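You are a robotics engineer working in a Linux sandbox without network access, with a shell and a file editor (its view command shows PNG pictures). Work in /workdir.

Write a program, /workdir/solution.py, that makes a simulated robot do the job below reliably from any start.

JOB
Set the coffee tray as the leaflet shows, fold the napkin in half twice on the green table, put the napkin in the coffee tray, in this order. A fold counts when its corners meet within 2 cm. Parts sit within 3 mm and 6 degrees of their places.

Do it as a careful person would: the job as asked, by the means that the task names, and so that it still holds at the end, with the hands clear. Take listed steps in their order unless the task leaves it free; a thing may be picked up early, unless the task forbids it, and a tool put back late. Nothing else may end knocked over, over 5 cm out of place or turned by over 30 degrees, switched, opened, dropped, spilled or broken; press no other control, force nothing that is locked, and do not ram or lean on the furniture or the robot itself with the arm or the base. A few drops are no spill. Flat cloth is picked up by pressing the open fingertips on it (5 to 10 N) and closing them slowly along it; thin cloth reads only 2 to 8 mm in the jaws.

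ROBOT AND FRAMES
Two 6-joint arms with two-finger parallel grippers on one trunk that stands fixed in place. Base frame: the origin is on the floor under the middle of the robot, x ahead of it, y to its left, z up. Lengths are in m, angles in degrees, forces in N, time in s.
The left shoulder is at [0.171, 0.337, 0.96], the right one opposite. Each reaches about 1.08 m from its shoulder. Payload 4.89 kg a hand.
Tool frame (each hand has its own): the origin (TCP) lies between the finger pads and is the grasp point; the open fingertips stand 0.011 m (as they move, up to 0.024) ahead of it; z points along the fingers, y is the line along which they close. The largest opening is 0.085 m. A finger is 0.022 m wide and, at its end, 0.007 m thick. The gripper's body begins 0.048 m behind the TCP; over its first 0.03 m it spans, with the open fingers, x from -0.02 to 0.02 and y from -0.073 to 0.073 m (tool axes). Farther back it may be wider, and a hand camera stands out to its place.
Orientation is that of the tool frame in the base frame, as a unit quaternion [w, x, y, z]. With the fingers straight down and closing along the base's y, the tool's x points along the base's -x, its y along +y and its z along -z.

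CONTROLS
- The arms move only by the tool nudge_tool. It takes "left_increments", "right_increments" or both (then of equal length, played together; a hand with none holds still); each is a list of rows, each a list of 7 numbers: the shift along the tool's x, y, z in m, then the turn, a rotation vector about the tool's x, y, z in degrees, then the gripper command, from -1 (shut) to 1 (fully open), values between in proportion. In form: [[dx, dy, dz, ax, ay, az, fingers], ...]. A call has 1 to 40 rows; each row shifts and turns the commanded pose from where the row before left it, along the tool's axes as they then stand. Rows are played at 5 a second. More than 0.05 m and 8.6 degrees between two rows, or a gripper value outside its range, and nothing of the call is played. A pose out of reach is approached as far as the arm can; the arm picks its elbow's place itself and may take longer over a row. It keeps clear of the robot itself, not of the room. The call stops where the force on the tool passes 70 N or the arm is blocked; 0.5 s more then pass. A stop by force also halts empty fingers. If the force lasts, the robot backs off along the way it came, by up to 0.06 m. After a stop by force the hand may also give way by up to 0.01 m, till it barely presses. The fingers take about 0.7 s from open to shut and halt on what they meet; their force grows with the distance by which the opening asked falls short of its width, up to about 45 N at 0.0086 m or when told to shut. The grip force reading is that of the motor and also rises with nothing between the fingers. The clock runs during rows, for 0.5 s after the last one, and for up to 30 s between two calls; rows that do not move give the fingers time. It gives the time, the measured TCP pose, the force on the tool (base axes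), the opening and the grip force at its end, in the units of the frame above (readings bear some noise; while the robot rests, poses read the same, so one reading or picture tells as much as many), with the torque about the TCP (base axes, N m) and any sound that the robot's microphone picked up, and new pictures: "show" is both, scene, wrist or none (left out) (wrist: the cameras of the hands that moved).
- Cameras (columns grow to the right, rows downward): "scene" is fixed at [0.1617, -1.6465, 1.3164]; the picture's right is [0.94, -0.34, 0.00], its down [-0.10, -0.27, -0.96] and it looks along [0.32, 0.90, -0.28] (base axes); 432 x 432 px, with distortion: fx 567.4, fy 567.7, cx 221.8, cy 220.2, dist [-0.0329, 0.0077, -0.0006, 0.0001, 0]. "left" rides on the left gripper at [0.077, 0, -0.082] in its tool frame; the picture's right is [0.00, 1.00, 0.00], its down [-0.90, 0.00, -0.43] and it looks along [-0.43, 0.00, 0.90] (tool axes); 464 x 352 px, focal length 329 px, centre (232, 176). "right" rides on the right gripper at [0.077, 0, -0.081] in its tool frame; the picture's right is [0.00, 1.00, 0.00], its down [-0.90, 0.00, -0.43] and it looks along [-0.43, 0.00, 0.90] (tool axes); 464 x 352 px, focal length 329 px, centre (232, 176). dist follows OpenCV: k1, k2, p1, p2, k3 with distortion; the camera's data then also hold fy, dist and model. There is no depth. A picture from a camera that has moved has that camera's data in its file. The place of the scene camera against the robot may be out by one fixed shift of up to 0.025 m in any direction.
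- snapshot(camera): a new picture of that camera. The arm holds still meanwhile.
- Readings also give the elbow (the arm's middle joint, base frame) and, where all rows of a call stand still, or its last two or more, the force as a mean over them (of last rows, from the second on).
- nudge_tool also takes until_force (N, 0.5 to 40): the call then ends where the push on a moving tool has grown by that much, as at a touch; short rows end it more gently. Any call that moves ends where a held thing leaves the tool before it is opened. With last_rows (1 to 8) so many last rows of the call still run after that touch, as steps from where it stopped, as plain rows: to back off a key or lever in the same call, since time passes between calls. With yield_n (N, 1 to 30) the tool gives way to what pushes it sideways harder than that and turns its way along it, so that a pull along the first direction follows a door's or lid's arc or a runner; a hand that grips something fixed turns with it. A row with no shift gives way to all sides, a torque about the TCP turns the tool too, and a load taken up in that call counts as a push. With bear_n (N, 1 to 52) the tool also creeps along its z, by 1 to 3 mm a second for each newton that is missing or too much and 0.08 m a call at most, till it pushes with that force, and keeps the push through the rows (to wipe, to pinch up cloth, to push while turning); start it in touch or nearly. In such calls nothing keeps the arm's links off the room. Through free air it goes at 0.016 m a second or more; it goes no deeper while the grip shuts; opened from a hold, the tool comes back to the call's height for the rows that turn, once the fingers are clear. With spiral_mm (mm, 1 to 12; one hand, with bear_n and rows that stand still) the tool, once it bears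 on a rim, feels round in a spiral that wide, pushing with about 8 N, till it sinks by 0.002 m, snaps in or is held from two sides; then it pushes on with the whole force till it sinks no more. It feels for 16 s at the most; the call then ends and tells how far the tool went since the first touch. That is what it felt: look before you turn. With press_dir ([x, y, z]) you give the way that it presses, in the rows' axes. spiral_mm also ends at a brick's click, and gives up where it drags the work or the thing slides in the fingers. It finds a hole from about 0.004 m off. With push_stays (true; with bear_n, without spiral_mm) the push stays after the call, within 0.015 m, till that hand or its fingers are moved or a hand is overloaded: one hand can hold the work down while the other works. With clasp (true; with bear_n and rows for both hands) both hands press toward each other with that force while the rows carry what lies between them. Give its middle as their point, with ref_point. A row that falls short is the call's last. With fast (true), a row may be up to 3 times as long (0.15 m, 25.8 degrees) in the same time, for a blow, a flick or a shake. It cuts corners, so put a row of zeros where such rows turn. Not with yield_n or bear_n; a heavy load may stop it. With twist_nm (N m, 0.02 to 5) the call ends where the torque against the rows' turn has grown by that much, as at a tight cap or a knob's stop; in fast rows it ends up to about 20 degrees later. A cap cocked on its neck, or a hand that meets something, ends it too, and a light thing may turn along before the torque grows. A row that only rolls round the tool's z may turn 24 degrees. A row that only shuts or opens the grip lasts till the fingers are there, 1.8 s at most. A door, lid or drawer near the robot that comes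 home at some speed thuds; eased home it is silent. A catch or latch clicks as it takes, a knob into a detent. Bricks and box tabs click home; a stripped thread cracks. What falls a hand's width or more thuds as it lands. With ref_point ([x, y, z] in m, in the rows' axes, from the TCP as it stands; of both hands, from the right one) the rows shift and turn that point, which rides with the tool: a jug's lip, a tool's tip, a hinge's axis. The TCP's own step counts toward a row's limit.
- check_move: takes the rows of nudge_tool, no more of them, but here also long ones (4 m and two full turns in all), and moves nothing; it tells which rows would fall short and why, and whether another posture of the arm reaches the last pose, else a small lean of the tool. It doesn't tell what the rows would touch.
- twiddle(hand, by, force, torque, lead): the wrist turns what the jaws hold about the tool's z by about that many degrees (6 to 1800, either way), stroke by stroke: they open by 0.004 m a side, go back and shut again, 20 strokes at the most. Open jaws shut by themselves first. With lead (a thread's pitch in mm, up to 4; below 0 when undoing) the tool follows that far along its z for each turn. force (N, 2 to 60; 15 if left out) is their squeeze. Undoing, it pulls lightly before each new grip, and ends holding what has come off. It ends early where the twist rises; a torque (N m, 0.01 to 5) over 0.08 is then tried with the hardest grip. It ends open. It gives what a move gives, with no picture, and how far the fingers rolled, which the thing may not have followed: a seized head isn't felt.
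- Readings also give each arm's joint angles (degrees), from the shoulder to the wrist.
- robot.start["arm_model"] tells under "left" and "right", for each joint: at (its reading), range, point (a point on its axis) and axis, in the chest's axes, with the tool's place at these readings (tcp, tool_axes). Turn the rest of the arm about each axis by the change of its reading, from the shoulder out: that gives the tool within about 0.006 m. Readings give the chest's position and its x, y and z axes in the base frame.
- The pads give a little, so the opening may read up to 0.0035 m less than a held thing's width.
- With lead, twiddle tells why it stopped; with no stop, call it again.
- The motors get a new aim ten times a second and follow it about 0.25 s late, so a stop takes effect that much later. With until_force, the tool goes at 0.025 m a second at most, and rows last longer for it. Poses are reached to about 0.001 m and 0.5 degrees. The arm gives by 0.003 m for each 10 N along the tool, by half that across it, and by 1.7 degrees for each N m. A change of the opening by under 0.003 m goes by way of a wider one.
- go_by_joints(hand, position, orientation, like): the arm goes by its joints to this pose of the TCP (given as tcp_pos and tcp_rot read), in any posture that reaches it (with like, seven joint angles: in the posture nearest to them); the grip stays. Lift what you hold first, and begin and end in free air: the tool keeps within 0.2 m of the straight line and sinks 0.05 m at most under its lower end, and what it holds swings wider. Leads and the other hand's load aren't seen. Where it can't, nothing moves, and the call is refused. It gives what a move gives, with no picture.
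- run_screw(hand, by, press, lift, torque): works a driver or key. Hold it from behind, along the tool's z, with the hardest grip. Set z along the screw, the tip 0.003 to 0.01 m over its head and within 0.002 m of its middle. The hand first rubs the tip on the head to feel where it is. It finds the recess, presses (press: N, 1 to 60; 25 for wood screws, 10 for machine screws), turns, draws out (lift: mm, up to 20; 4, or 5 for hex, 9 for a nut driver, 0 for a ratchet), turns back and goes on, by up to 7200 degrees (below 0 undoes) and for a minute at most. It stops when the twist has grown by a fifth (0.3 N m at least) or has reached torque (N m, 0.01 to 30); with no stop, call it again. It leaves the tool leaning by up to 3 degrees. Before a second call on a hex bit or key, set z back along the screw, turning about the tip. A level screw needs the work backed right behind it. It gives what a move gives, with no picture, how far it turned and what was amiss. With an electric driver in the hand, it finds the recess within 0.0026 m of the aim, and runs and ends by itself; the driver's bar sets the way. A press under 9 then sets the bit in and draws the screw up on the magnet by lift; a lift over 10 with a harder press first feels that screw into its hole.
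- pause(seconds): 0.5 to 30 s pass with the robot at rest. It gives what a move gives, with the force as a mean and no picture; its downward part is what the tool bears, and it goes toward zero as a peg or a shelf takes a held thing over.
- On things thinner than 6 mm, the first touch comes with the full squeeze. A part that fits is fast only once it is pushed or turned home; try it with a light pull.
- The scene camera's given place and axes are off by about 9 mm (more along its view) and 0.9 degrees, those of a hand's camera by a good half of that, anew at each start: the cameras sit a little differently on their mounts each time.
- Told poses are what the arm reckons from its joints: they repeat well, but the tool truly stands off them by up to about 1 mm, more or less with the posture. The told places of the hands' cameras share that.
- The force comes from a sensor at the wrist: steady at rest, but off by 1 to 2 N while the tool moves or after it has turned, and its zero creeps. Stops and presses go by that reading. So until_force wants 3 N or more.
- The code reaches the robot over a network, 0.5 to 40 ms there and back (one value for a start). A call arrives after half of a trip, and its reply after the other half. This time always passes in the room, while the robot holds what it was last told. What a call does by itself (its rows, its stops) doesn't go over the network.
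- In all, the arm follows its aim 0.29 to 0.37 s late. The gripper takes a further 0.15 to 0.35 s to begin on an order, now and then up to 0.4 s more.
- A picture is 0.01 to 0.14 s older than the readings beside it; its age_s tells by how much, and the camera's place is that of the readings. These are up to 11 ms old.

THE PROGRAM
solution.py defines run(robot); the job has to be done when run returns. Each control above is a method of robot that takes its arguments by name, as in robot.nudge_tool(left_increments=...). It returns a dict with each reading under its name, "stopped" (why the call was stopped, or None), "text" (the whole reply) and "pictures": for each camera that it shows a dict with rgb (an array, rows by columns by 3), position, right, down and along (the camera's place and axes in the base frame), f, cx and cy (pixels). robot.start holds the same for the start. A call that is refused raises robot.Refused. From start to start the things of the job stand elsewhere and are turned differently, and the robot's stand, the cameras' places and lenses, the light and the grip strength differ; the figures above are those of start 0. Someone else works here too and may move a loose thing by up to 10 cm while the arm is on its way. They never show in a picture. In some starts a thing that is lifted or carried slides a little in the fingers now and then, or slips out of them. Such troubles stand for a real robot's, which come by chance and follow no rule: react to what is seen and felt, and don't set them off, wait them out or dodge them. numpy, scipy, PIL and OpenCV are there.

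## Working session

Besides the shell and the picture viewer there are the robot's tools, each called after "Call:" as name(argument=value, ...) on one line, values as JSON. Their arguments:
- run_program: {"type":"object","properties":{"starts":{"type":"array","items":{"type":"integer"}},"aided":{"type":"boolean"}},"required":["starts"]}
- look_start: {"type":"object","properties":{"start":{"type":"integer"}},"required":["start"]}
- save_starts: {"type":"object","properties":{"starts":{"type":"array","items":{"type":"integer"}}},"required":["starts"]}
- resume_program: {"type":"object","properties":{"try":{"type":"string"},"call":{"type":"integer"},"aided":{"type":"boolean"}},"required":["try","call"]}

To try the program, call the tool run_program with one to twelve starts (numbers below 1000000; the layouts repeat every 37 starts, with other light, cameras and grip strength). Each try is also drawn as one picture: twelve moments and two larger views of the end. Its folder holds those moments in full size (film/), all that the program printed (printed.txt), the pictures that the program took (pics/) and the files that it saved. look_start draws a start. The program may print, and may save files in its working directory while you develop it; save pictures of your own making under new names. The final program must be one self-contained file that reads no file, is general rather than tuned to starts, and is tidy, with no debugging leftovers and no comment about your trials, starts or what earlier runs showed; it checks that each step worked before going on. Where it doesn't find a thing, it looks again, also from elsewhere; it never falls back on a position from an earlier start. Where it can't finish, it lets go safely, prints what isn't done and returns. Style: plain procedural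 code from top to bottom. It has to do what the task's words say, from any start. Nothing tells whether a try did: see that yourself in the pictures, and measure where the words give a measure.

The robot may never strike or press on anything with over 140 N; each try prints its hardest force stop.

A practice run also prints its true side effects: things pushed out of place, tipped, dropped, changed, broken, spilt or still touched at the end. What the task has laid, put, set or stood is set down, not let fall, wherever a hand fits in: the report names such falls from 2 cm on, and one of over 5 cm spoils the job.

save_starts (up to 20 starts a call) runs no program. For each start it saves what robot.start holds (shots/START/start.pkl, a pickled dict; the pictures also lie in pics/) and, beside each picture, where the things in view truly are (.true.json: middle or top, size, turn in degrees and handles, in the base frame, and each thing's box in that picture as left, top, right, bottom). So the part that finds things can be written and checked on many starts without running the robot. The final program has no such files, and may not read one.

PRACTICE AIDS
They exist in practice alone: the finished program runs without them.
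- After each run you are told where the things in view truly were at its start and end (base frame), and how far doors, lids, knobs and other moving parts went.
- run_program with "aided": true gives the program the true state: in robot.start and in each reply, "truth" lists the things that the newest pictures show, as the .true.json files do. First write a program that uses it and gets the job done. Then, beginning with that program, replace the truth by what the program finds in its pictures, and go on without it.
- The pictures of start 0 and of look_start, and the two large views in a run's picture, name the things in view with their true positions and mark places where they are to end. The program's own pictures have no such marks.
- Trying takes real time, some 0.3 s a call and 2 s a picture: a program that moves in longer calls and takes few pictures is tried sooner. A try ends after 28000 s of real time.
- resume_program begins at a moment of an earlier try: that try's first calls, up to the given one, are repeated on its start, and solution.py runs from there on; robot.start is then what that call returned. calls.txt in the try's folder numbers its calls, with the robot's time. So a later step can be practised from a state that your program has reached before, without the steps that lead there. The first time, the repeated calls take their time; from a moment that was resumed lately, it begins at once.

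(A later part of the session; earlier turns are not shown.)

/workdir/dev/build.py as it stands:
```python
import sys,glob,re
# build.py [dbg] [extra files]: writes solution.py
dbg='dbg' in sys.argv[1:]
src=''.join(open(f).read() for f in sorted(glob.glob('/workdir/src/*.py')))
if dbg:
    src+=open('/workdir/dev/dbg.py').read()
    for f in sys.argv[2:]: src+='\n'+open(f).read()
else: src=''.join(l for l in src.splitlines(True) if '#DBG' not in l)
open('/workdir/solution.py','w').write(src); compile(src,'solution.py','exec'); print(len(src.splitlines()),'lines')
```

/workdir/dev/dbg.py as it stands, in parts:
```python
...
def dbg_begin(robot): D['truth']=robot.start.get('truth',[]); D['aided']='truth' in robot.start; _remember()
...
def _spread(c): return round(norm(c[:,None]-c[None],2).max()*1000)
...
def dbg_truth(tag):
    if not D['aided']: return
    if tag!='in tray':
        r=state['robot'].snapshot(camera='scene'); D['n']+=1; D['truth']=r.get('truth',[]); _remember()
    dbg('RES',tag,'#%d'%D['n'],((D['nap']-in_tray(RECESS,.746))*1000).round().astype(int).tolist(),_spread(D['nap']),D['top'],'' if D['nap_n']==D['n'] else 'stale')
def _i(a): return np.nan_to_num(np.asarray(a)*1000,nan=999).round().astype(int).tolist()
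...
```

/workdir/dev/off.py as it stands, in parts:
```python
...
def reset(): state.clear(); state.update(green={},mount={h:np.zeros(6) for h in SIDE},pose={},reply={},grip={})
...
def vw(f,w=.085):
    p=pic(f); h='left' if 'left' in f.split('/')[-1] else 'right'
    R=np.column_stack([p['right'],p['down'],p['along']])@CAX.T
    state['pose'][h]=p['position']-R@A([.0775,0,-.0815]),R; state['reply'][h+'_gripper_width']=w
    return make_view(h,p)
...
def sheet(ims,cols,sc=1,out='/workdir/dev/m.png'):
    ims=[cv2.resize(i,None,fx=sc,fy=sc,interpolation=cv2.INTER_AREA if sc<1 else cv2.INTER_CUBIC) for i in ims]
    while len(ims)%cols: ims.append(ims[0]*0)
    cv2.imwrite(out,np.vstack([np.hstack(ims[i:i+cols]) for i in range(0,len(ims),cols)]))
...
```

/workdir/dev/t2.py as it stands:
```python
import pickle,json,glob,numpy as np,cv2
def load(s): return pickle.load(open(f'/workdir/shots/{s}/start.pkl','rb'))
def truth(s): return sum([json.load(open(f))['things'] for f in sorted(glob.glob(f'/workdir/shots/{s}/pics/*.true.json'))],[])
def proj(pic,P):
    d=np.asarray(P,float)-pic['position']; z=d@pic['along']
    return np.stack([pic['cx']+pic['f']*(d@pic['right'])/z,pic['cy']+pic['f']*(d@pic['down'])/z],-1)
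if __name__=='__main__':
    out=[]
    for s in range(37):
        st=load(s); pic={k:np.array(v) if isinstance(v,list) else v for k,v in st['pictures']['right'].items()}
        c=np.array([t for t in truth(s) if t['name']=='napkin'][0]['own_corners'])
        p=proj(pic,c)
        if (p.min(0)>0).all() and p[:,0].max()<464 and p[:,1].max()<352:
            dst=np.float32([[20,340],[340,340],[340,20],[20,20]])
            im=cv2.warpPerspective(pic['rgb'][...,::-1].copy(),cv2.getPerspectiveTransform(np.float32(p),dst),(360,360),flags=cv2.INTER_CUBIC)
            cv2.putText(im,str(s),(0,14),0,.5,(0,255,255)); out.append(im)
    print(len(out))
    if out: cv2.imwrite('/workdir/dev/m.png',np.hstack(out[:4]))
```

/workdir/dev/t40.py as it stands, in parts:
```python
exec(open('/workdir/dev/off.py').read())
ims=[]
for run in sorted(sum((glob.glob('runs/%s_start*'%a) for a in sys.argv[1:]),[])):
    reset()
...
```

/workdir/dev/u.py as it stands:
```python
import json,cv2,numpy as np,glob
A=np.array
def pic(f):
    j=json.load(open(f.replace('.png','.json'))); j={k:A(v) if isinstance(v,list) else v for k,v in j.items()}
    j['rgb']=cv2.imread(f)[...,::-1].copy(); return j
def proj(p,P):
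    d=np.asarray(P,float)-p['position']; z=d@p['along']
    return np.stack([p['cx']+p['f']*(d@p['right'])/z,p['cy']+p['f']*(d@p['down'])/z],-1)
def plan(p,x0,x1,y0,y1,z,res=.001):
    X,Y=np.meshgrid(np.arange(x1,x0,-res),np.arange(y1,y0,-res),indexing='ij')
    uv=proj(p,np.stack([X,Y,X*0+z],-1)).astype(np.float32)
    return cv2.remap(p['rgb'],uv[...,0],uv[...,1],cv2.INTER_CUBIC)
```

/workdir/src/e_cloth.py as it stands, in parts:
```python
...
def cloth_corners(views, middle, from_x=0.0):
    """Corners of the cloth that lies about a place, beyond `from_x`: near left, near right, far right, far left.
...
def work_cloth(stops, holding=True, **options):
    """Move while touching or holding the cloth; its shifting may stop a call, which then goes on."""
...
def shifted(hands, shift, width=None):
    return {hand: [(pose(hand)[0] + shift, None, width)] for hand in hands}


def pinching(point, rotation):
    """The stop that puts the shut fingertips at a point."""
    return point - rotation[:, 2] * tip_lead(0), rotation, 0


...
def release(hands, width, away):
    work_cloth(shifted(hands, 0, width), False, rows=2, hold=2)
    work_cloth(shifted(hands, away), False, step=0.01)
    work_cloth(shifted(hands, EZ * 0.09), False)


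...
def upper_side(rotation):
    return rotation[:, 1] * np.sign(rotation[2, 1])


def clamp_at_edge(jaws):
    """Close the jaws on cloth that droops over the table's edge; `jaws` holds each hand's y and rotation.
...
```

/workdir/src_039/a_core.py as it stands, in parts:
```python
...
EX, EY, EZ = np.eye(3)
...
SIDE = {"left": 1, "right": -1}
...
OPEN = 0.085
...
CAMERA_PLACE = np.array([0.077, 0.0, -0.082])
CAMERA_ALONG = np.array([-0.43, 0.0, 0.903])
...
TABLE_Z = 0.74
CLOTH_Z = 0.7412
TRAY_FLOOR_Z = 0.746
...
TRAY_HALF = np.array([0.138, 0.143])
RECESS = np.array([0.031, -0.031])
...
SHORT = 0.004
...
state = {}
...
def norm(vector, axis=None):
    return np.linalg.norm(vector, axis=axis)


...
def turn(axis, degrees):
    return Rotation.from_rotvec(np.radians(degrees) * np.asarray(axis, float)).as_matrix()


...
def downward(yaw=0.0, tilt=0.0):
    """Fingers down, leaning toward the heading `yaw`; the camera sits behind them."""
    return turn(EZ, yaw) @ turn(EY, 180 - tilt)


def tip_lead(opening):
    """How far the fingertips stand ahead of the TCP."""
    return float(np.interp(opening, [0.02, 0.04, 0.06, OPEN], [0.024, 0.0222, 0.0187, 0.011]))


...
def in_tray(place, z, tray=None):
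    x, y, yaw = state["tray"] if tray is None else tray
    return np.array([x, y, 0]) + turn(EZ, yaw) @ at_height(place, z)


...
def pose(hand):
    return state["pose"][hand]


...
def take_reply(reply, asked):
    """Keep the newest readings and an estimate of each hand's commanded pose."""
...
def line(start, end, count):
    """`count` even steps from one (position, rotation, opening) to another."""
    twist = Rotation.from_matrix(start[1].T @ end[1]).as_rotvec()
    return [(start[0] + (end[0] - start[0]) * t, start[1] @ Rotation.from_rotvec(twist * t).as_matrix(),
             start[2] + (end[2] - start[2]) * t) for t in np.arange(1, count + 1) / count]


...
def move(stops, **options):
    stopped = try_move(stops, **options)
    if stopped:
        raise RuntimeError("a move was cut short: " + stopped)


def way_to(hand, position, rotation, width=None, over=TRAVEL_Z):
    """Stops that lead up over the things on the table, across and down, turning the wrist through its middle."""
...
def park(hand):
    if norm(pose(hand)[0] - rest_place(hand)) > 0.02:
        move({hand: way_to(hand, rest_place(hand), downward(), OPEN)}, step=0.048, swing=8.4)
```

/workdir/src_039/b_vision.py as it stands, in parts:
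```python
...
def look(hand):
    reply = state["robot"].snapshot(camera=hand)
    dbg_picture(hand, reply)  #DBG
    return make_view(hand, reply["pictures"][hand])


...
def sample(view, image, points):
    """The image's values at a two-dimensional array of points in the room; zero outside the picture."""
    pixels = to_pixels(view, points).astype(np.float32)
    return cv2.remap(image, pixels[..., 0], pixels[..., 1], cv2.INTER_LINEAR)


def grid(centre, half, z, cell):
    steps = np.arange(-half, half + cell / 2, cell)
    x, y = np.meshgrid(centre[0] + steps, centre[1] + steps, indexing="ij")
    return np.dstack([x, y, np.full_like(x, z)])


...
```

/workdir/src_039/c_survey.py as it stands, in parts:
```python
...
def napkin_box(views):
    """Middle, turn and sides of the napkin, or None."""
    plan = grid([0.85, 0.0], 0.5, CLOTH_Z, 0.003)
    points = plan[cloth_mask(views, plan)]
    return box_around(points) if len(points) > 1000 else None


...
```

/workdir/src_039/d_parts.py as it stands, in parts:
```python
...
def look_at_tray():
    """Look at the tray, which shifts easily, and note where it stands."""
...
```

View /workdir/dev/m.png

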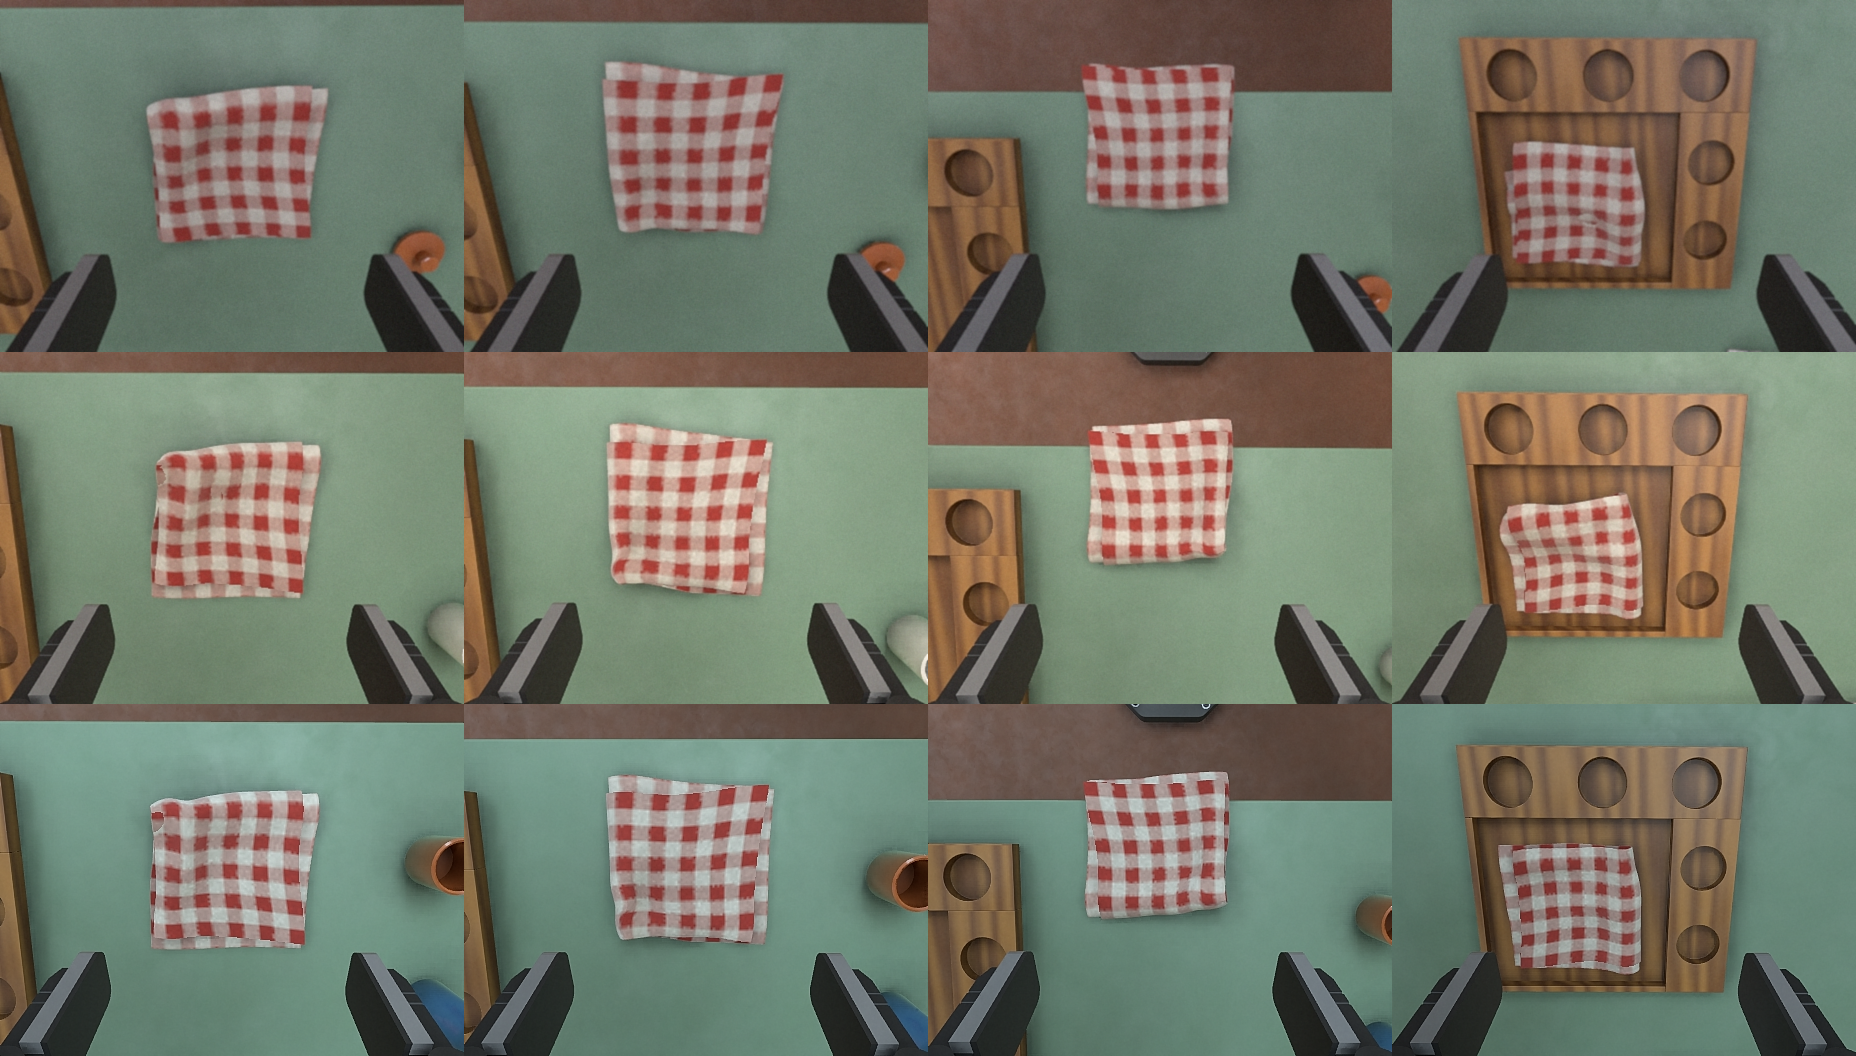

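```bash
cd /workdir && cat dev/sl.py dev/trial.py dev/resume.txt; cat > dev/x_lay3.py <<'E'
def _restore(robot):
    src=open('/workdir/dev/resume.txt').read().split(); V=_pk.load(open('/workdir/runs/%s/views.pkl'%src[0],'rb')); n=int(src[1])
    state.update(robot=robot, pose={}, green={}, loose=[], placed=[], grip={hand: OPEN for hand in SIDE}, mount={hand: np.zeros(6) for hand in SIDE})
    for k,d in V.items():
        if k<=n: state.update(d['state'])
    for h in SIDE:
        m=[d['mount'] for k,d in V.items() if d['hand']==h]; state['mount'][h]=m[-1]
    take_reply(robot.start, {}); dbg_begin(robot); D['aided']=True
def watch():
    tgt=in_tray(RECESS+[0,.0],.82); R=downward(-28,48)
    move({'left':way_to('left',tgt-R@(0.36*CAMERA_ALONG+CAMERA_PLACE),R,OPEN)},step=.048,swing=8.4)
def see(tag):
    look('left'); dbg('RES',tag,'#%d'%D['n'],_i(D['nap']-in_tray(RECESS,.746)),_spread(D['nap']),D['top'],'' if D['nap_n']==D['n'] else 'stale')
def lay3(corners,rev,aside,t0=20):
    free = corners[2:, 0].mean() - state["edge"] + SHORT
    park("left")
    clamp_at_edge({"right": (corners[:2, 1].mean() + aside, downward(0, 70) @ turn(EZ, 90))})
    start = pose("right")[0] + pose("right")[1][:, 2] * tip_lead(0)
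    def tips(point, yaw, tilt):
        return pinching(point, downward(yaw, tilt) @ turn(EZ, 90))
    quarter = np.radians(np.linspace(5, 90, 16))
    work_cloth({"right": [tips(start + [0.7 * free * (1 - np.cos(angle)), 0, (free + 0.02) * np.sin(angle)],
                               0, 70 - 50 * angle / quarter[-1]) for angle in quarter]})
    work_cloth(shifted(["right"], EZ * 0.11), step=0.025, hold=2)
    s=-1 if rev else 1
    def over_recess(before, z, tilt):
        return tips(in_tray(RECESS + [-aside*s, before - 0.053], z), s*90 + state["tray"][2], s*tilt)
    work_cloth({"right": [over_recess(0.135, TABLE_Z + 0.245, t0)]}, step=0.025, swing=5, hold=3)
    watch()
    work_cloth({"right": [over_recess(0.135, TRAY_FLOOR_Z + free + 0.025, t0)]}, step=0.02, hold=2); see('hang')
    work_cloth({"right": [over_recess(0.135, TRAY_FLOOR_Z + free + 0.005, t0)]}, step=0.02, hold=2); see('low')
    for part in np.split(np.linspace(0.95, 0, 20),4):
        work_cloth({"right": [over_recess(0.135 * share, TRAY_FLOOR_Z + 0.011 + (free - 0.006) * share, 47 - (47-t0) * share) for share in part]}, hold=1); see('lay')
    rotation = pose("right")[1]
    work_cloth(shifted(["right"], upper_side(rotation) * 0.008, 0.02), False, rows=3)
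    release(["right"], 0.02, -rotation[:, 2] * 0.05); see('free')
    park('left'); look_at_tray(); dbg_truth('in tray')
def run(robot):
    _restore(robot)
    try:
        lay3(cloth_corners([look('right')],np.array([state['edge']+.07,state["tray"][1] + TRAY_HALF[1] + 0.15])),*TRIAL)
    except Exception as e:
        import traceback; dbg('RES ERR',repr(e),[l.strip() for l in traceback.format_exc().splitlines() if 'File' in l])
E
echo "043_start22 91" > dev/resume.txt; echo "TRIAL=(0,-0.028)" > dev/trial.py; python dev/build.py dbg dev/x_lay3.py dev/trial.py; sed -n 88,96p runs/043_start22/calls.txt | cut -c1-150
```

```text
import sys,cv2,numpy as np,glob
# sl.py run... : last 8 hand pictures of each run
rows=[]
for r in sys.argv[1:]:
    fs=[f for f in sorted(glob.glob(f'/workdir/runs/{r}*/pics/*.png')) if 'scene' not in f][-8:]
    ims=[cv2.imread(f) for f in fs]
    ims=[cv2.rotate(i,cv2.ROTATE_180) if 'left' in f else i for i,f in zip(ims,fs)]
    ims=[i[30:330,62:402] for i in ims]
    rows+=[np.hstack(ims[:4]),np.hstack(ims[4:])]
cv2.imwrite('/workdir/dev/m.png',np.vstack(rows))
PLAN={33:(0,[.026,.04,.026,.04,.026,.05]),15:(1,[-.035,-.05,-.02,-.035,-.05,-.02]),35:(1,[-.05,-.035,-.02,-.05,-.035,-.02]),17:(1,[-.035,-.02,-.05,-.035,-.02,-.05])}
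038_start8 79
1618 lines
88 186.3 s nudge_tool
89 187.5 s nudge_tool
90 190.0 s nudge_tool
91 190.0 s snapshot
92 194.5 s nudge_tool
93 196.2 s nudge_tool
94 197.9 s nudge_tool
95 203.4 s nudge_tool
96 207.3 s nudge_tool
```

Call:
resume_program(try="043_start22", call=91, aided=true)

```text
start 22: the program ran to its end; ended at 244 s after 29 calls; force stops 0; side effects: none; picture: runs/044_start22/film.png
truly, at the start (base frame, m): coffee beaker middle [0.818, 0.241, 0.768], turned -110.0 degrees; coffee beaker middle [0.974, 0.391, 0.768], turned 144.0 degrees; coffee beaker middle [0.782, 0.48, 0.768], turned 55.0 degrees; sugar pot middle [0.676, 0.307, 0.763], turned 29.0 degrees; sugar pot lid middle [0.899, 0.313, 0.755], turned -98.0 degrees; milk carafe middle [0.772, 0.316, 0.783], turned -103.0 degrees; napkin middle [0.84, -0.005, 0.74], its own corners [[0.695, 0.163, 0.741], [0.673, -0.139, 0.741], [0.976, -0.166, 0.741], [0.997, 0.135, 0.741]], 100% lying open; green table top [0.935, -0.02, 0.74], turned -90.0 degrees; coffee tray top [0.791, -0.361, 0.746], turned -90.0 degrees; coffee tray middle [0.76, -0.33, 0.749], turned -90.0 degrees
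truly, at the end (base frame, m): coffee beaker middle [0.818, 0.241, 0.768], turned -110.0 degrees; coffee beaker middle [0.974, 0.391, 0.768], turned 144.0 degrees; coffee beaker middle [0.782, 0.48, 0.768], turned 55.0 degrees; sugar pot middle [0.676, 0.307, 0.763], turned 29.0 degrees; sugar pot lid middle [0.899, 0.313, 0.755], turned -98.0 degrees; milk carafe middle [0.772, 0.316, 0.783], turned -103.0 degrees; napkin middle [0.799, -0.364, 0.75], its own corners [[0.873, -0.43, 0.749], [0.868, -0.433, 0.747], [0.87, -0.437, 0.748], [0.87, -0.431, 0.748]], 28% lying open; green table top [0.935, -0.02, 0.74], turned -90.0 degrees; coffee tray top [0.791, -0.361, 0.746], turned -90.0 degrees; coffee tray middle [0.76, -0.33, 0.749], turned -90.0 degrees
```

```bash
cd /workdir && grep RES runs/044_start22/log.txt && python dev/sl.py 044
```

```text
RES clamp [0.0031] [[2.3, -0.1, 1.0]]
RES hang #11 [[79, 86, 168], [73, 70, 162], [75, 67, 167], [77, 74, 165]] 19 0.923 
RES low #13 [[79, 86, 148], [73, 70, 142], [75, 67, 147], [77, 74, 145]] 19 0.902 
RES lay #15 [[80, 48, 118], [73, 33, 110], [75, 30, 115], [77, 37, 113]] 19 0.871 
RES lay #17 [[79, 12, 86], [72, -1, 78], [74, -4, 82], [77, 3, 81]] 17 0.838 
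RES lay #19 [[79, -24, 54], [61, -42, 39], [71, -42, 46], [77, -31, 49]] 30 0.804 
RES lay #21 [[79, -64, 20], [72, -69, 14], [75, -72, 17], [77, -64, 19]] 10 0.773 
RES free #26 [[81, -70, 3], [76, -73, 1], [78, -77, 2], [78, -71, 2]] 8 0.77 
RES in tray #29 [[81, -70, 3], [76, -73, 1], [78, -77, 2], [78, -71, 2]] 8 0.77 
```

View /workdir/dev/m.png

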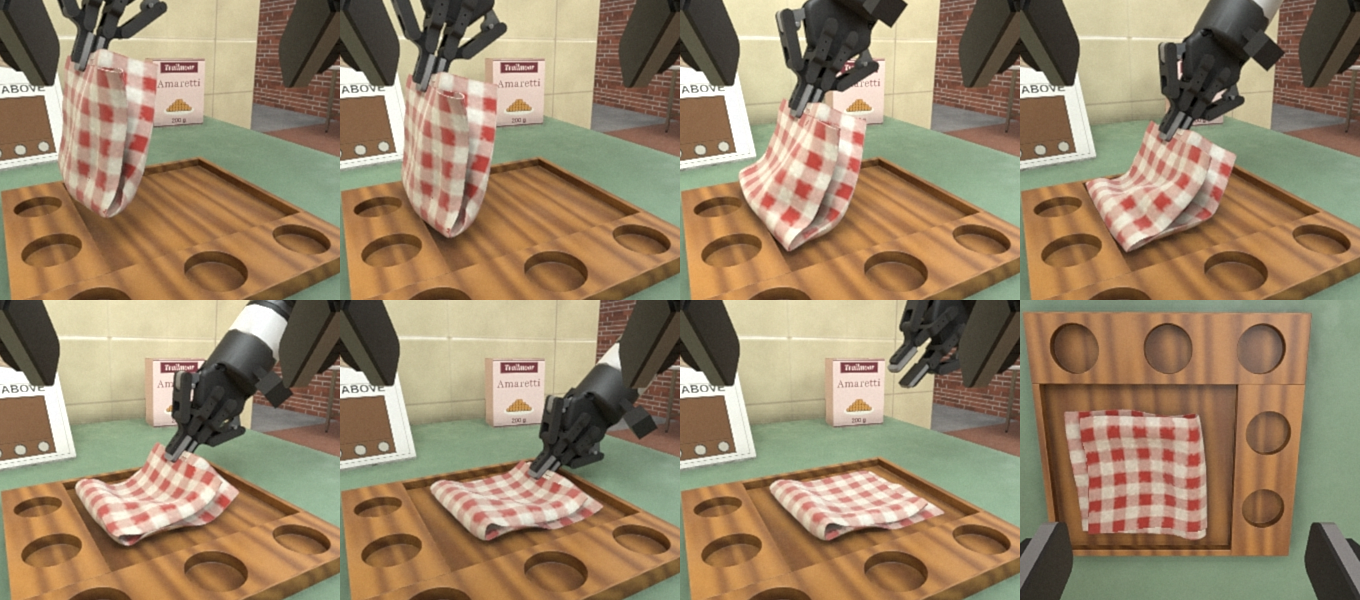

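```bash
cd /workdir && python - <<'E'
s=open('dev/x_lay3.py').read()
s=s.replace("def lay3(corners,rev,aside,t0=20):","def lay3(corners,rev,aside,path,t0=20):")
old=s[s.index("    for part in np.split"):s.index("    rotation = pose")]
new='''    P=np.array(PATHS[path](free)); u=np.r_[0,np.cumsum(norm(np.diff(P[:,:2],axis=0),1))]
    Q=np.column_stack([np.interp(np.linspace(0,u[-1],25)[1:],u,P[:,k]) for k in range(3)])
    for part in np.split(Q,[10,16,20]):
        work_cloth({"right": [over_recess(b, TRAY_FLOOR_Z + z, t) for b,z,t in part]}, hold=1); see('lay')
'''
s=s.replace(old,new)
s+='''
PATHS=dict(line=lambda f:[(.135,f+.005,20),(0,.011,47)],
  arc=lambda f:[(.135,f+.005,20),(.085,f-.012,35),(.03,.085,55),(-.004,.052,60),(-.008,.035,55),(0,.011,47)])
import glob as _g
_k=max(int(f.split('/')[-1][:3]) for f in _g.glob('/workdir/runs/*/film.png'))+1
TRIAL=eval(open('/workdir/dev/queue.txt').read())[_k]; dbg('RES TRIAL',TRIAL)
'''
open('dev/x_lay3.py','w').write(s)
open('dev/queue.txt','w').write("{45:(0,-.048,'arc'),46:(0,0.0,'arc'),47:(1,-.048,'arc'),48:(1,0.0,'arc')}")
E
python dev/build.py dbg dev/x_lay3.py
```

```text
1624 lines
```

Call:
resume_program(try="043_start22", call=91, aided=true)

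```text
start 22: the program crashed; ended at 190 s after 0 calls; force stops 0; side effects: none; picture: runs/045_start22/film.png
truly, at the start (base frame, m): coffee beaker middle [0.818, 0.241, 0.768], turned -110.0 degrees; coffee beaker middle [0.974, 0.391, 0.768], turned 144.0 degrees; coffee beaker middle [0.782, 0.48, 0.768], turned 55.0 degrees; sugar pot middle [0.676, 0.307, 0.763], turned 29.0 degrees; sugar pot lid middle [0.899, 0.313, 0.755], turned -98.0 degrees; milk carafe middle [0.772, 0.316, 0.783], turned -103.0 degrees; napkin middle [0.84, -0.005, 0.74], its own corners [[0.695, 0.163, 0.741], [0.673, -0.139, 0.741], [0.976, -0.166, 0.741], [0.997, 0.135, 0.741]], 100% lying open; green table top [0.935, -0.02, 0.74], turned -90.0 degrees; coffee tray top [0.791, -0.361, 0.746], turned -90.0 degrees; coffee tray middle [0.76, -0.33, 0.749], turned -90.0 degrees
truly, at the end (base frame, m): coffee beaker middle [0.818, 0.241, 0.768], turned -110.0 degrees; coffee beaker middle [0.974, 0.391, 0.768], turned 144.0 degrees; coffee beaker middle [0.782, 0.48, 0.768], turned 55.0 degrees; sugar pot middle [0.676, 0.307, 0.763], turned 29.0 degrees; sugar pot lid middle [0.899, 0.313, 0.755], turned -98.0 degrees; milk carafe middle [0.772, 0.316, 0.783], turned -103.0 degrees; napkin middle [0.625, -0.037, 0.744], its own corners [[0.56, -0.112, 0.743], [0.558, -0.105, 0.736], [0.554, -0.109, 0.736], [0.559, -0.109, 0.742]], 28% lying open; green table top [0.935, -0.02, 0.74], turned -90.0 degrees; coffee tray middle [0.76, -0.33, 0.749], turned -90.0 degrees
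Traceback (most recent call last):
  File "solution.py", line 1623, in <module>
    _k=max(int(f.split('/')[-1][:3]) for f in _g.glob('/workdir/runs/*/film.png'))+1
       ~~~^^^^^^^^^^^^^^^^^^^^^^^^^^^^^^^^^^^^^^^^^^^^^^^^^^^^^^^^^^^^^^^^^^^^^^^^
  File "solution.py", line 1623, in <genexpr>
    _k=max(int(f.split('/')[-1][:3]) for f in _g.glob('/workdir/runs/*/film.png'))+1
           ~~~^^^^^^^^^^^^^^^^^^^^^^
ValueError: invalid literal for int() with base 10: 'fil'
```

Call:
resume_program(try="043_start22", call=91, aided=true)

```text
start 22: the program crashed; ended at 190 s after 0 calls; force stops 0; side effects: none; picture: runs/046_start22/film.png
truly, at the start (base frame, m): coffee beaker middle [0.818, 0.241, 0.768], turned -110.0 degrees; coffee beaker middle [0.974, 0.391, 0.768], turned 144.0 degrees; coffee beaker middle [0.782, 0.48, 0.768], turned 55.0 degrees; sugar pot middle [0.676, 0.307, 0.763], turned 29.0 degrees; sugar pot lid middle [0.899, 0.313, 0.755], turned -98.0 degrees; milk carafe middle [0.772, 0.316, 0.783], turned -103.0 degrees; napkin middle [0.84, -0.005, 0.74], its own corners [[0.695, 0.163, 0.741], [0.673, -0.139, 0.741], [0.976, -0.166, 0.741], [0.997, 0.135, 0.741]], 100% lying open; green table top [0.935, -0.02, 0.74], turned -90.0 degrees; coffee tray top [0.791, -0.361, 0.746], turned -90.0 degrees; coffee tray middle [0.76, -0.33, 0.749], turned -90.0 degrees
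truly, at the end (base frame, m): coffee beaker middle [0.818, 0.241, 0.768], turned -110.0 degrees; coffee beaker middle [0.974, 0.391, 0.768], turned 144.0 degrees; coffee beaker middle [0.782, 0.48, 0.768], turned 55.0 degrees; sugar pot middle [0.676, 0.307, 0.763], turned 29.0 degrees; sugar pot lid middle [0.899, 0.313, 0.755], turned -98.0 degrees; milk carafe middle [0.772, 0.316, 0.783], turned -103.0 degrees; napkin middle [0.625, -0.037, 0.744], its own corners [[0.56, -0.112, 0.743], [0.558, -0.105, 0.736], [0.554, -0.109, 0.736], [0.559, -0.109, 0.742]], 28% lying open; green table top [0.935, -0.02, 0.74], turned -90.0 degrees; coffee tray middle [0.76, -0.33, 0.749], turned -90.0 degrees
Traceback (most recent call last):
  File "solution.py", line 1623, in <module>
    _k=max(int(f.split('/')[-1][:3]) for f in _g.glob('/workdir/runs/*/film.png'))+1
       ~~~^^^^^^^^^^^^^^^^^^^^^^^^^^^^^^^^^^^^^^^^^^^^^^^^^^^^^^^^^^^^^^^^^^^^^^^^
  File "solution.py", line 1623, in <genexpr>
    _k=max(int(f.split('/')[-1][:3]) for f in _g.glob('/workdir/runs/*/film.png'))+1
           ~~~^^^^^^^^^^^^^^^^^^^^^^
ValueError: invalid literal for int() with base 10: 'fil'
```

```bash
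cd /workdir && grep RES runs/04[56]_start22/log.txt | cut -d: -f2- && python dev/sl.py 045 046
```

```text
Traceback (most recent call last):
  File "/workdir/dev/sl.py", line 9, in <module>
    rows+=[np.hstack(ims[:4]),np.hstack(ims[4:])]
                              ~~~~~~~~~^^^^^^^^^
    return _nx.concatenate(arrs, 1, dtype=dtype, casting=casting)
           ~~~~~~~~~~~~~~~^^^^^^^^^^^^^^^^^^^^^^^^^^^^^^^^^^^^^^^
ValueError: need at least one array to concatenate
```

View /workdir/dev/m.png

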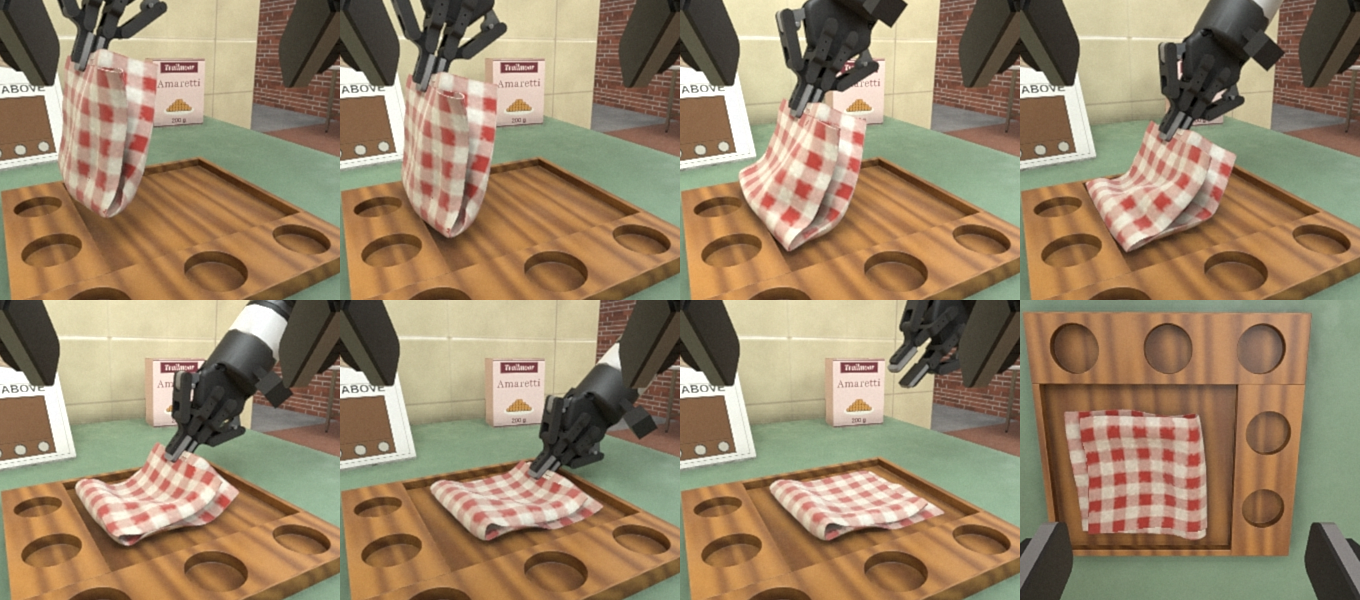

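```bash
cd /workdir && sed -i "s#f.split('/')\[-1\]\[:3\]#f.split('/')[-2][:3]#" dev/x_lay3.py && echo "{47:(0,-.048,'arc'),48:(0,0.0,'arc'),49:(1,-.048,'arc'),50:(1,0.0,'arc')}" > dev/queue.txt && python dev/build.py dbg dev/x_lay3.py && (cd /tmp && python -c "exec(open('/workdir/solution.py').read()); print(TRIAL)")
```

```text
1624 lines
(0, -0.048, 'arc')
```

Call:
resume_program(try="043_start22", call=91, aided=true)

```text
start 22: the program ran to its end; ended at 246 s after 29 calls; force stops 0; side effects: none; picture: runs/047_start22/film.png
truly, at the start (base frame, m): coffee beaker middle [0.818, 0.241, 0.768], turned -110.0 degrees; coffee beaker middle [0.974, 0.391, 0.768], turned 144.0 degrees; coffee beaker middle [0.782, 0.48, 0.768], turned 55.0 degrees; sugar pot middle [0.676, 0.307, 0.763], turned 29.0 degrees; sugar pot lid middle [0.899, 0.313, 0.755], turned -98.0 degrees; milk carafe middle [0.772, 0.316, 0.783], turned -103.0 degrees; napkin middle [0.84, -0.005, 0.74], its own corners [[0.695, 0.163, 0.741], [0.673, -0.139, 0.741], [0.976, -0.166, 0.741], [0.997, 0.135, 0.741]], 100% lying open; green table top [0.935, -0.02, 0.74], turned -90.0 degrees; coffee tray top [0.791, -0.361, 0.746], turned -90.0 degrees; coffee tray middle [0.76, -0.33, 0.749], turned -90.0 degrees
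truly, at the end (base frame, m): coffee beaker middle [0.818, 0.241, 0.768], turned -110.0 degrees; coffee beaker middle [0.974, 0.391, 0.768], turned 144.0 degrees; coffee beaker middle [0.782, 0.48, 0.768], turned 55.0 degrees; sugar pot middle [0.676, 0.307, 0.763], turned 29.0 degrees; sugar pot lid middle [0.899, 0.313, 0.755], turned -98.0 degrees; milk carafe middle [0.772, 0.316, 0.783], turned -103.0 degrees; napkin middle [0.805, -0.365, 0.753], its own corners [[0.872, -0.43, 0.749], [0.867, -0.437, 0.747], [0.871, -0.44, 0.748], [0.871, -0.431, 0.748]], 26% lying open; green table top [0.935, -0.02, 0.74], turned -90.0 degrees; coffee tray top [0.791, -0.361, 0.746], turned -90.0 degrees; coffee tray middle [0.76, -0.33, 0.749], turned -90.0 degrees
```

Call:
resume_program(try="043_start22", call=91, aided=true)

```text
start 22: the program ran to its end; ended at 245 s after 29 calls; force stops 0; side effects: none; picture: runs/048_start22/film.png
truly, at the start (base frame, m): coffee beaker middle [0.818, 0.241, 0.768], turned -110.0 degrees; coffee beaker middle [0.974, 0.391, 0.768], turned 144.0 degrees; coffee beaker middle [0.782, 0.48, 0.768], turned 55.0 degrees; sugar pot middle [0.676, 0.307, 0.763], turned 29.0 degrees; sugar pot lid middle [0.899, 0.313, 0.755], turned -98.0 degrees; milk carafe middle [0.772, 0.316, 0.783], turned -103.0 degrees; napkin middle [0.84, -0.005, 0.74], its own corners [[0.695, 0.163, 0.741], [0.673, -0.139, 0.741], [0.976, -0.166, 0.741], [0.997, 0.135, 0.741]], 100% lying open; green table top [0.935, -0.02, 0.74], turned -90.0 degrees; coffee tray top [0.791, -0.361, 0.746], turned -90.0 degrees; coffee tray middle [0.76, -0.33, 0.749], turned -90.0 degrees
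truly, at the end (base frame, m): coffee beaker middle [0.818, 0.241, 0.768], turned -110.0 degrees; coffee beaker middle [0.974, 0.391, 0.768], turned 144.0 degrees; coffee beaker middle [0.782, 0.48, 0.768], turned 55.0 degrees; sugar pot middle [0.676, 0.307, 0.763], turned 29.0 degrees; sugar pot lid middle [0.899, 0.313, 0.755], turned -98.0 degrees; milk carafe middle [0.772, 0.316, 0.783], turned -103.0 degrees; napkin middle [0.801, -0.368, 0.75], its own corners [[0.871, -0.434, 0.749], [0.864, -0.443, 0.747], [0.868, -0.446, 0.748], [0.869, -0.435, 0.748]], 28% lying open; green table top [0.935, -0.02, 0.74], turned -90.0 degrees; coffee tray top [0.791, -0.361, 0.746], turned -90.0 degrees; coffee tray middle [0.76, -0.33, 0.749], turned -90.0 degrees
```

```bash
cd /workdir && grep RES runs/04[78]_start22/log.txt | cut -d: -f2- && python dev/sl.py 047 048
```

```text
RES TRIAL (0, -0.048, 'arc')
RES clamp [0.0031] [[1.4, 0.3, 1.2]]
RES hang #11 [[79, 85, 168], [75, 76, 165], [78, 75, 171], [77, 79, 166]] 10 0.918 
RES low #13 [[79, 85, 148], [75, 76, 145], [78, 75, 151], [77, 79, 146]] 10 0.898 
RES lay #15 [[79, -1, 115], [75, -7, 108], [78, -11, 113], [77, -7, 110]] 10 0.861 
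RES lay #17 [[79, -46, 83], [75, -50, 76], [79, -54, 79], [77, -50, 77]] 9 0.829 
RES lay #19 [[79, -67, 58], [75, -70, 50], [79, -75, 54], [77, -71, 52]] 9 0.804 
RES lay #21 [[79, -58, 28], [75, -63, 22], [79, -67, 26], [77, -63, 23]] 9 0.774 
RES free #26 [[80, -70, 3], [75, -77, 1], [79, -80, 2], [79, -71, 2]] 10 0.771 
RES in tray #29 [[80, -69, 3], [75, -76, 1], [79, -79, 2], [79, -70, 2]] 10 0.771 
RES TRIAL (0, 0.0, 'arc')
RES clamp [0.0031] [[1.9, 0.3, 1.1]]
RES hang #11 [[50, 38, 142], [19, 24, 145], [24, 23, 152], [33, 29, 138]] 34 0.922 
RES low #13 [[55, 39, 124], [19, 24, 126], [26, 23, 133], [34, 30, 117]] 39 0.903 
RES lay #15 [[45, -35, 70], [23, -46, 68], [32, -50, 74], [38, -40, 67]] 25 0.863 
RES lay #17 [[48, -70, 34], [39, -78, 31], [46, -82, 37], [48, -72, 33]] 13 0.829 
RES lay #19 [[61, -86, 12], [56, -91, 13], [58, -95, 16], [59, -86, 13]] 10 0.804 
RES lay #21 [[79, -71, 14], [67, -83, 6], [72, -84, 9], [75, -74, 13]] 19 0.775 
RES free #26 [[79, -74, 3], [72, -83, 1], [76, -86, 2], [77, -75, 2]] 12 0.772 
RES in tray #29 [[79, -73, 3], [72, -82, 1], [76, -85, 2], [77, -74, 2]] 12 0.772 
```

View /workdir/dev/m.png

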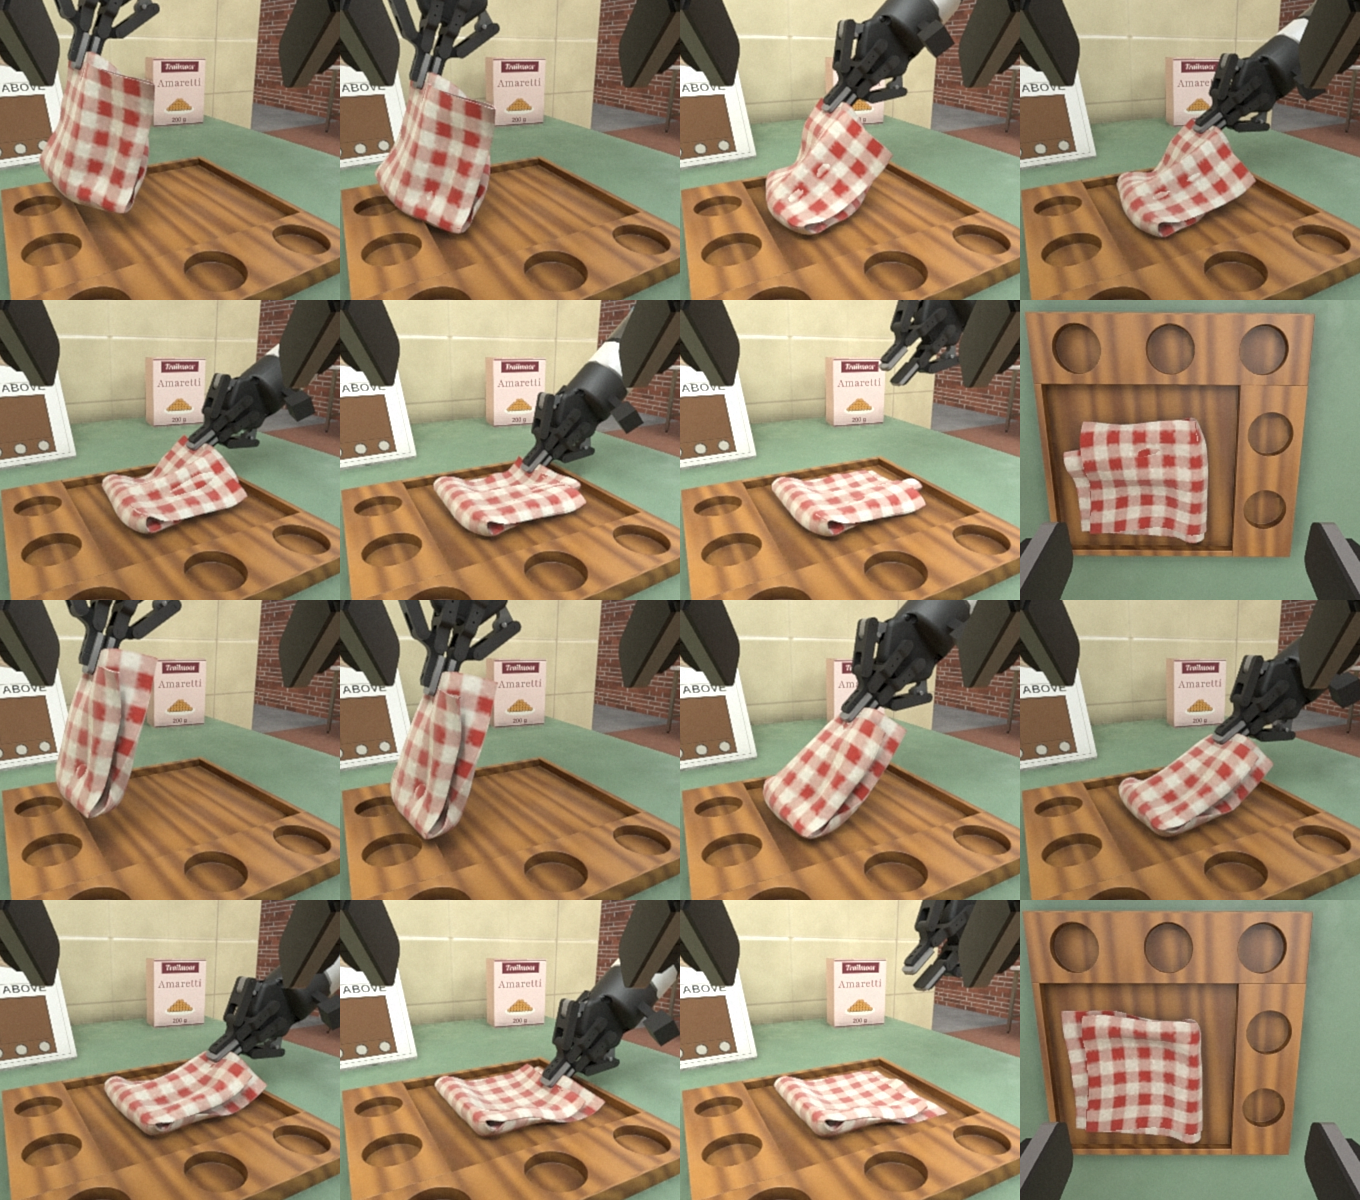

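```bash
cd /workdir && cat > dev/t41.py <<'E'
exec(open('/workdir/dev/off.py').read())
# t41.py back run...: rectified napkin in the n-th last hand picture
ims=[]; back=int(sys.argv[1])
for run in sorted(sum((glob.glob('runs/%s_start*'%a) for a in sys.argv[2:]),[])):
    reset()
    fs=sorted([f for f in glob.glob(run+'/pics/*.png') if 'scene' not in f],key=lambda f:int(f.split('/')[-1].split('_')[0]))
    v=vw(fs[-back]); b=napkin_box([v])
    if b is None: continue
    plan = grid(b[0], 0.1, CLOTH_Z+.004+.006*(back==1), 0.00067)
    im=np.uint8(sample(v,v['rgb'],plan))[...,::-1].copy()
    cv2.line(im,(5,292),(35,292),(0,255,255),3)
    cv2.putText(im,run.split('start')[1],(3,18),0,.6,(0,255,0),2); ims.append(im)
sheet(ims,6)
E
python dev/t41.py 4 043; cp dev/m.png dev/m2.png; python dev/t41.py 3 039; python -c "
import cv2,numpy as np; cv2.imwrite('dev/m.png',np.vstack([cv2.imread('dev/m2.png'),cv2.imread('dev/m.png')]))"
```

```text
(no output)
```

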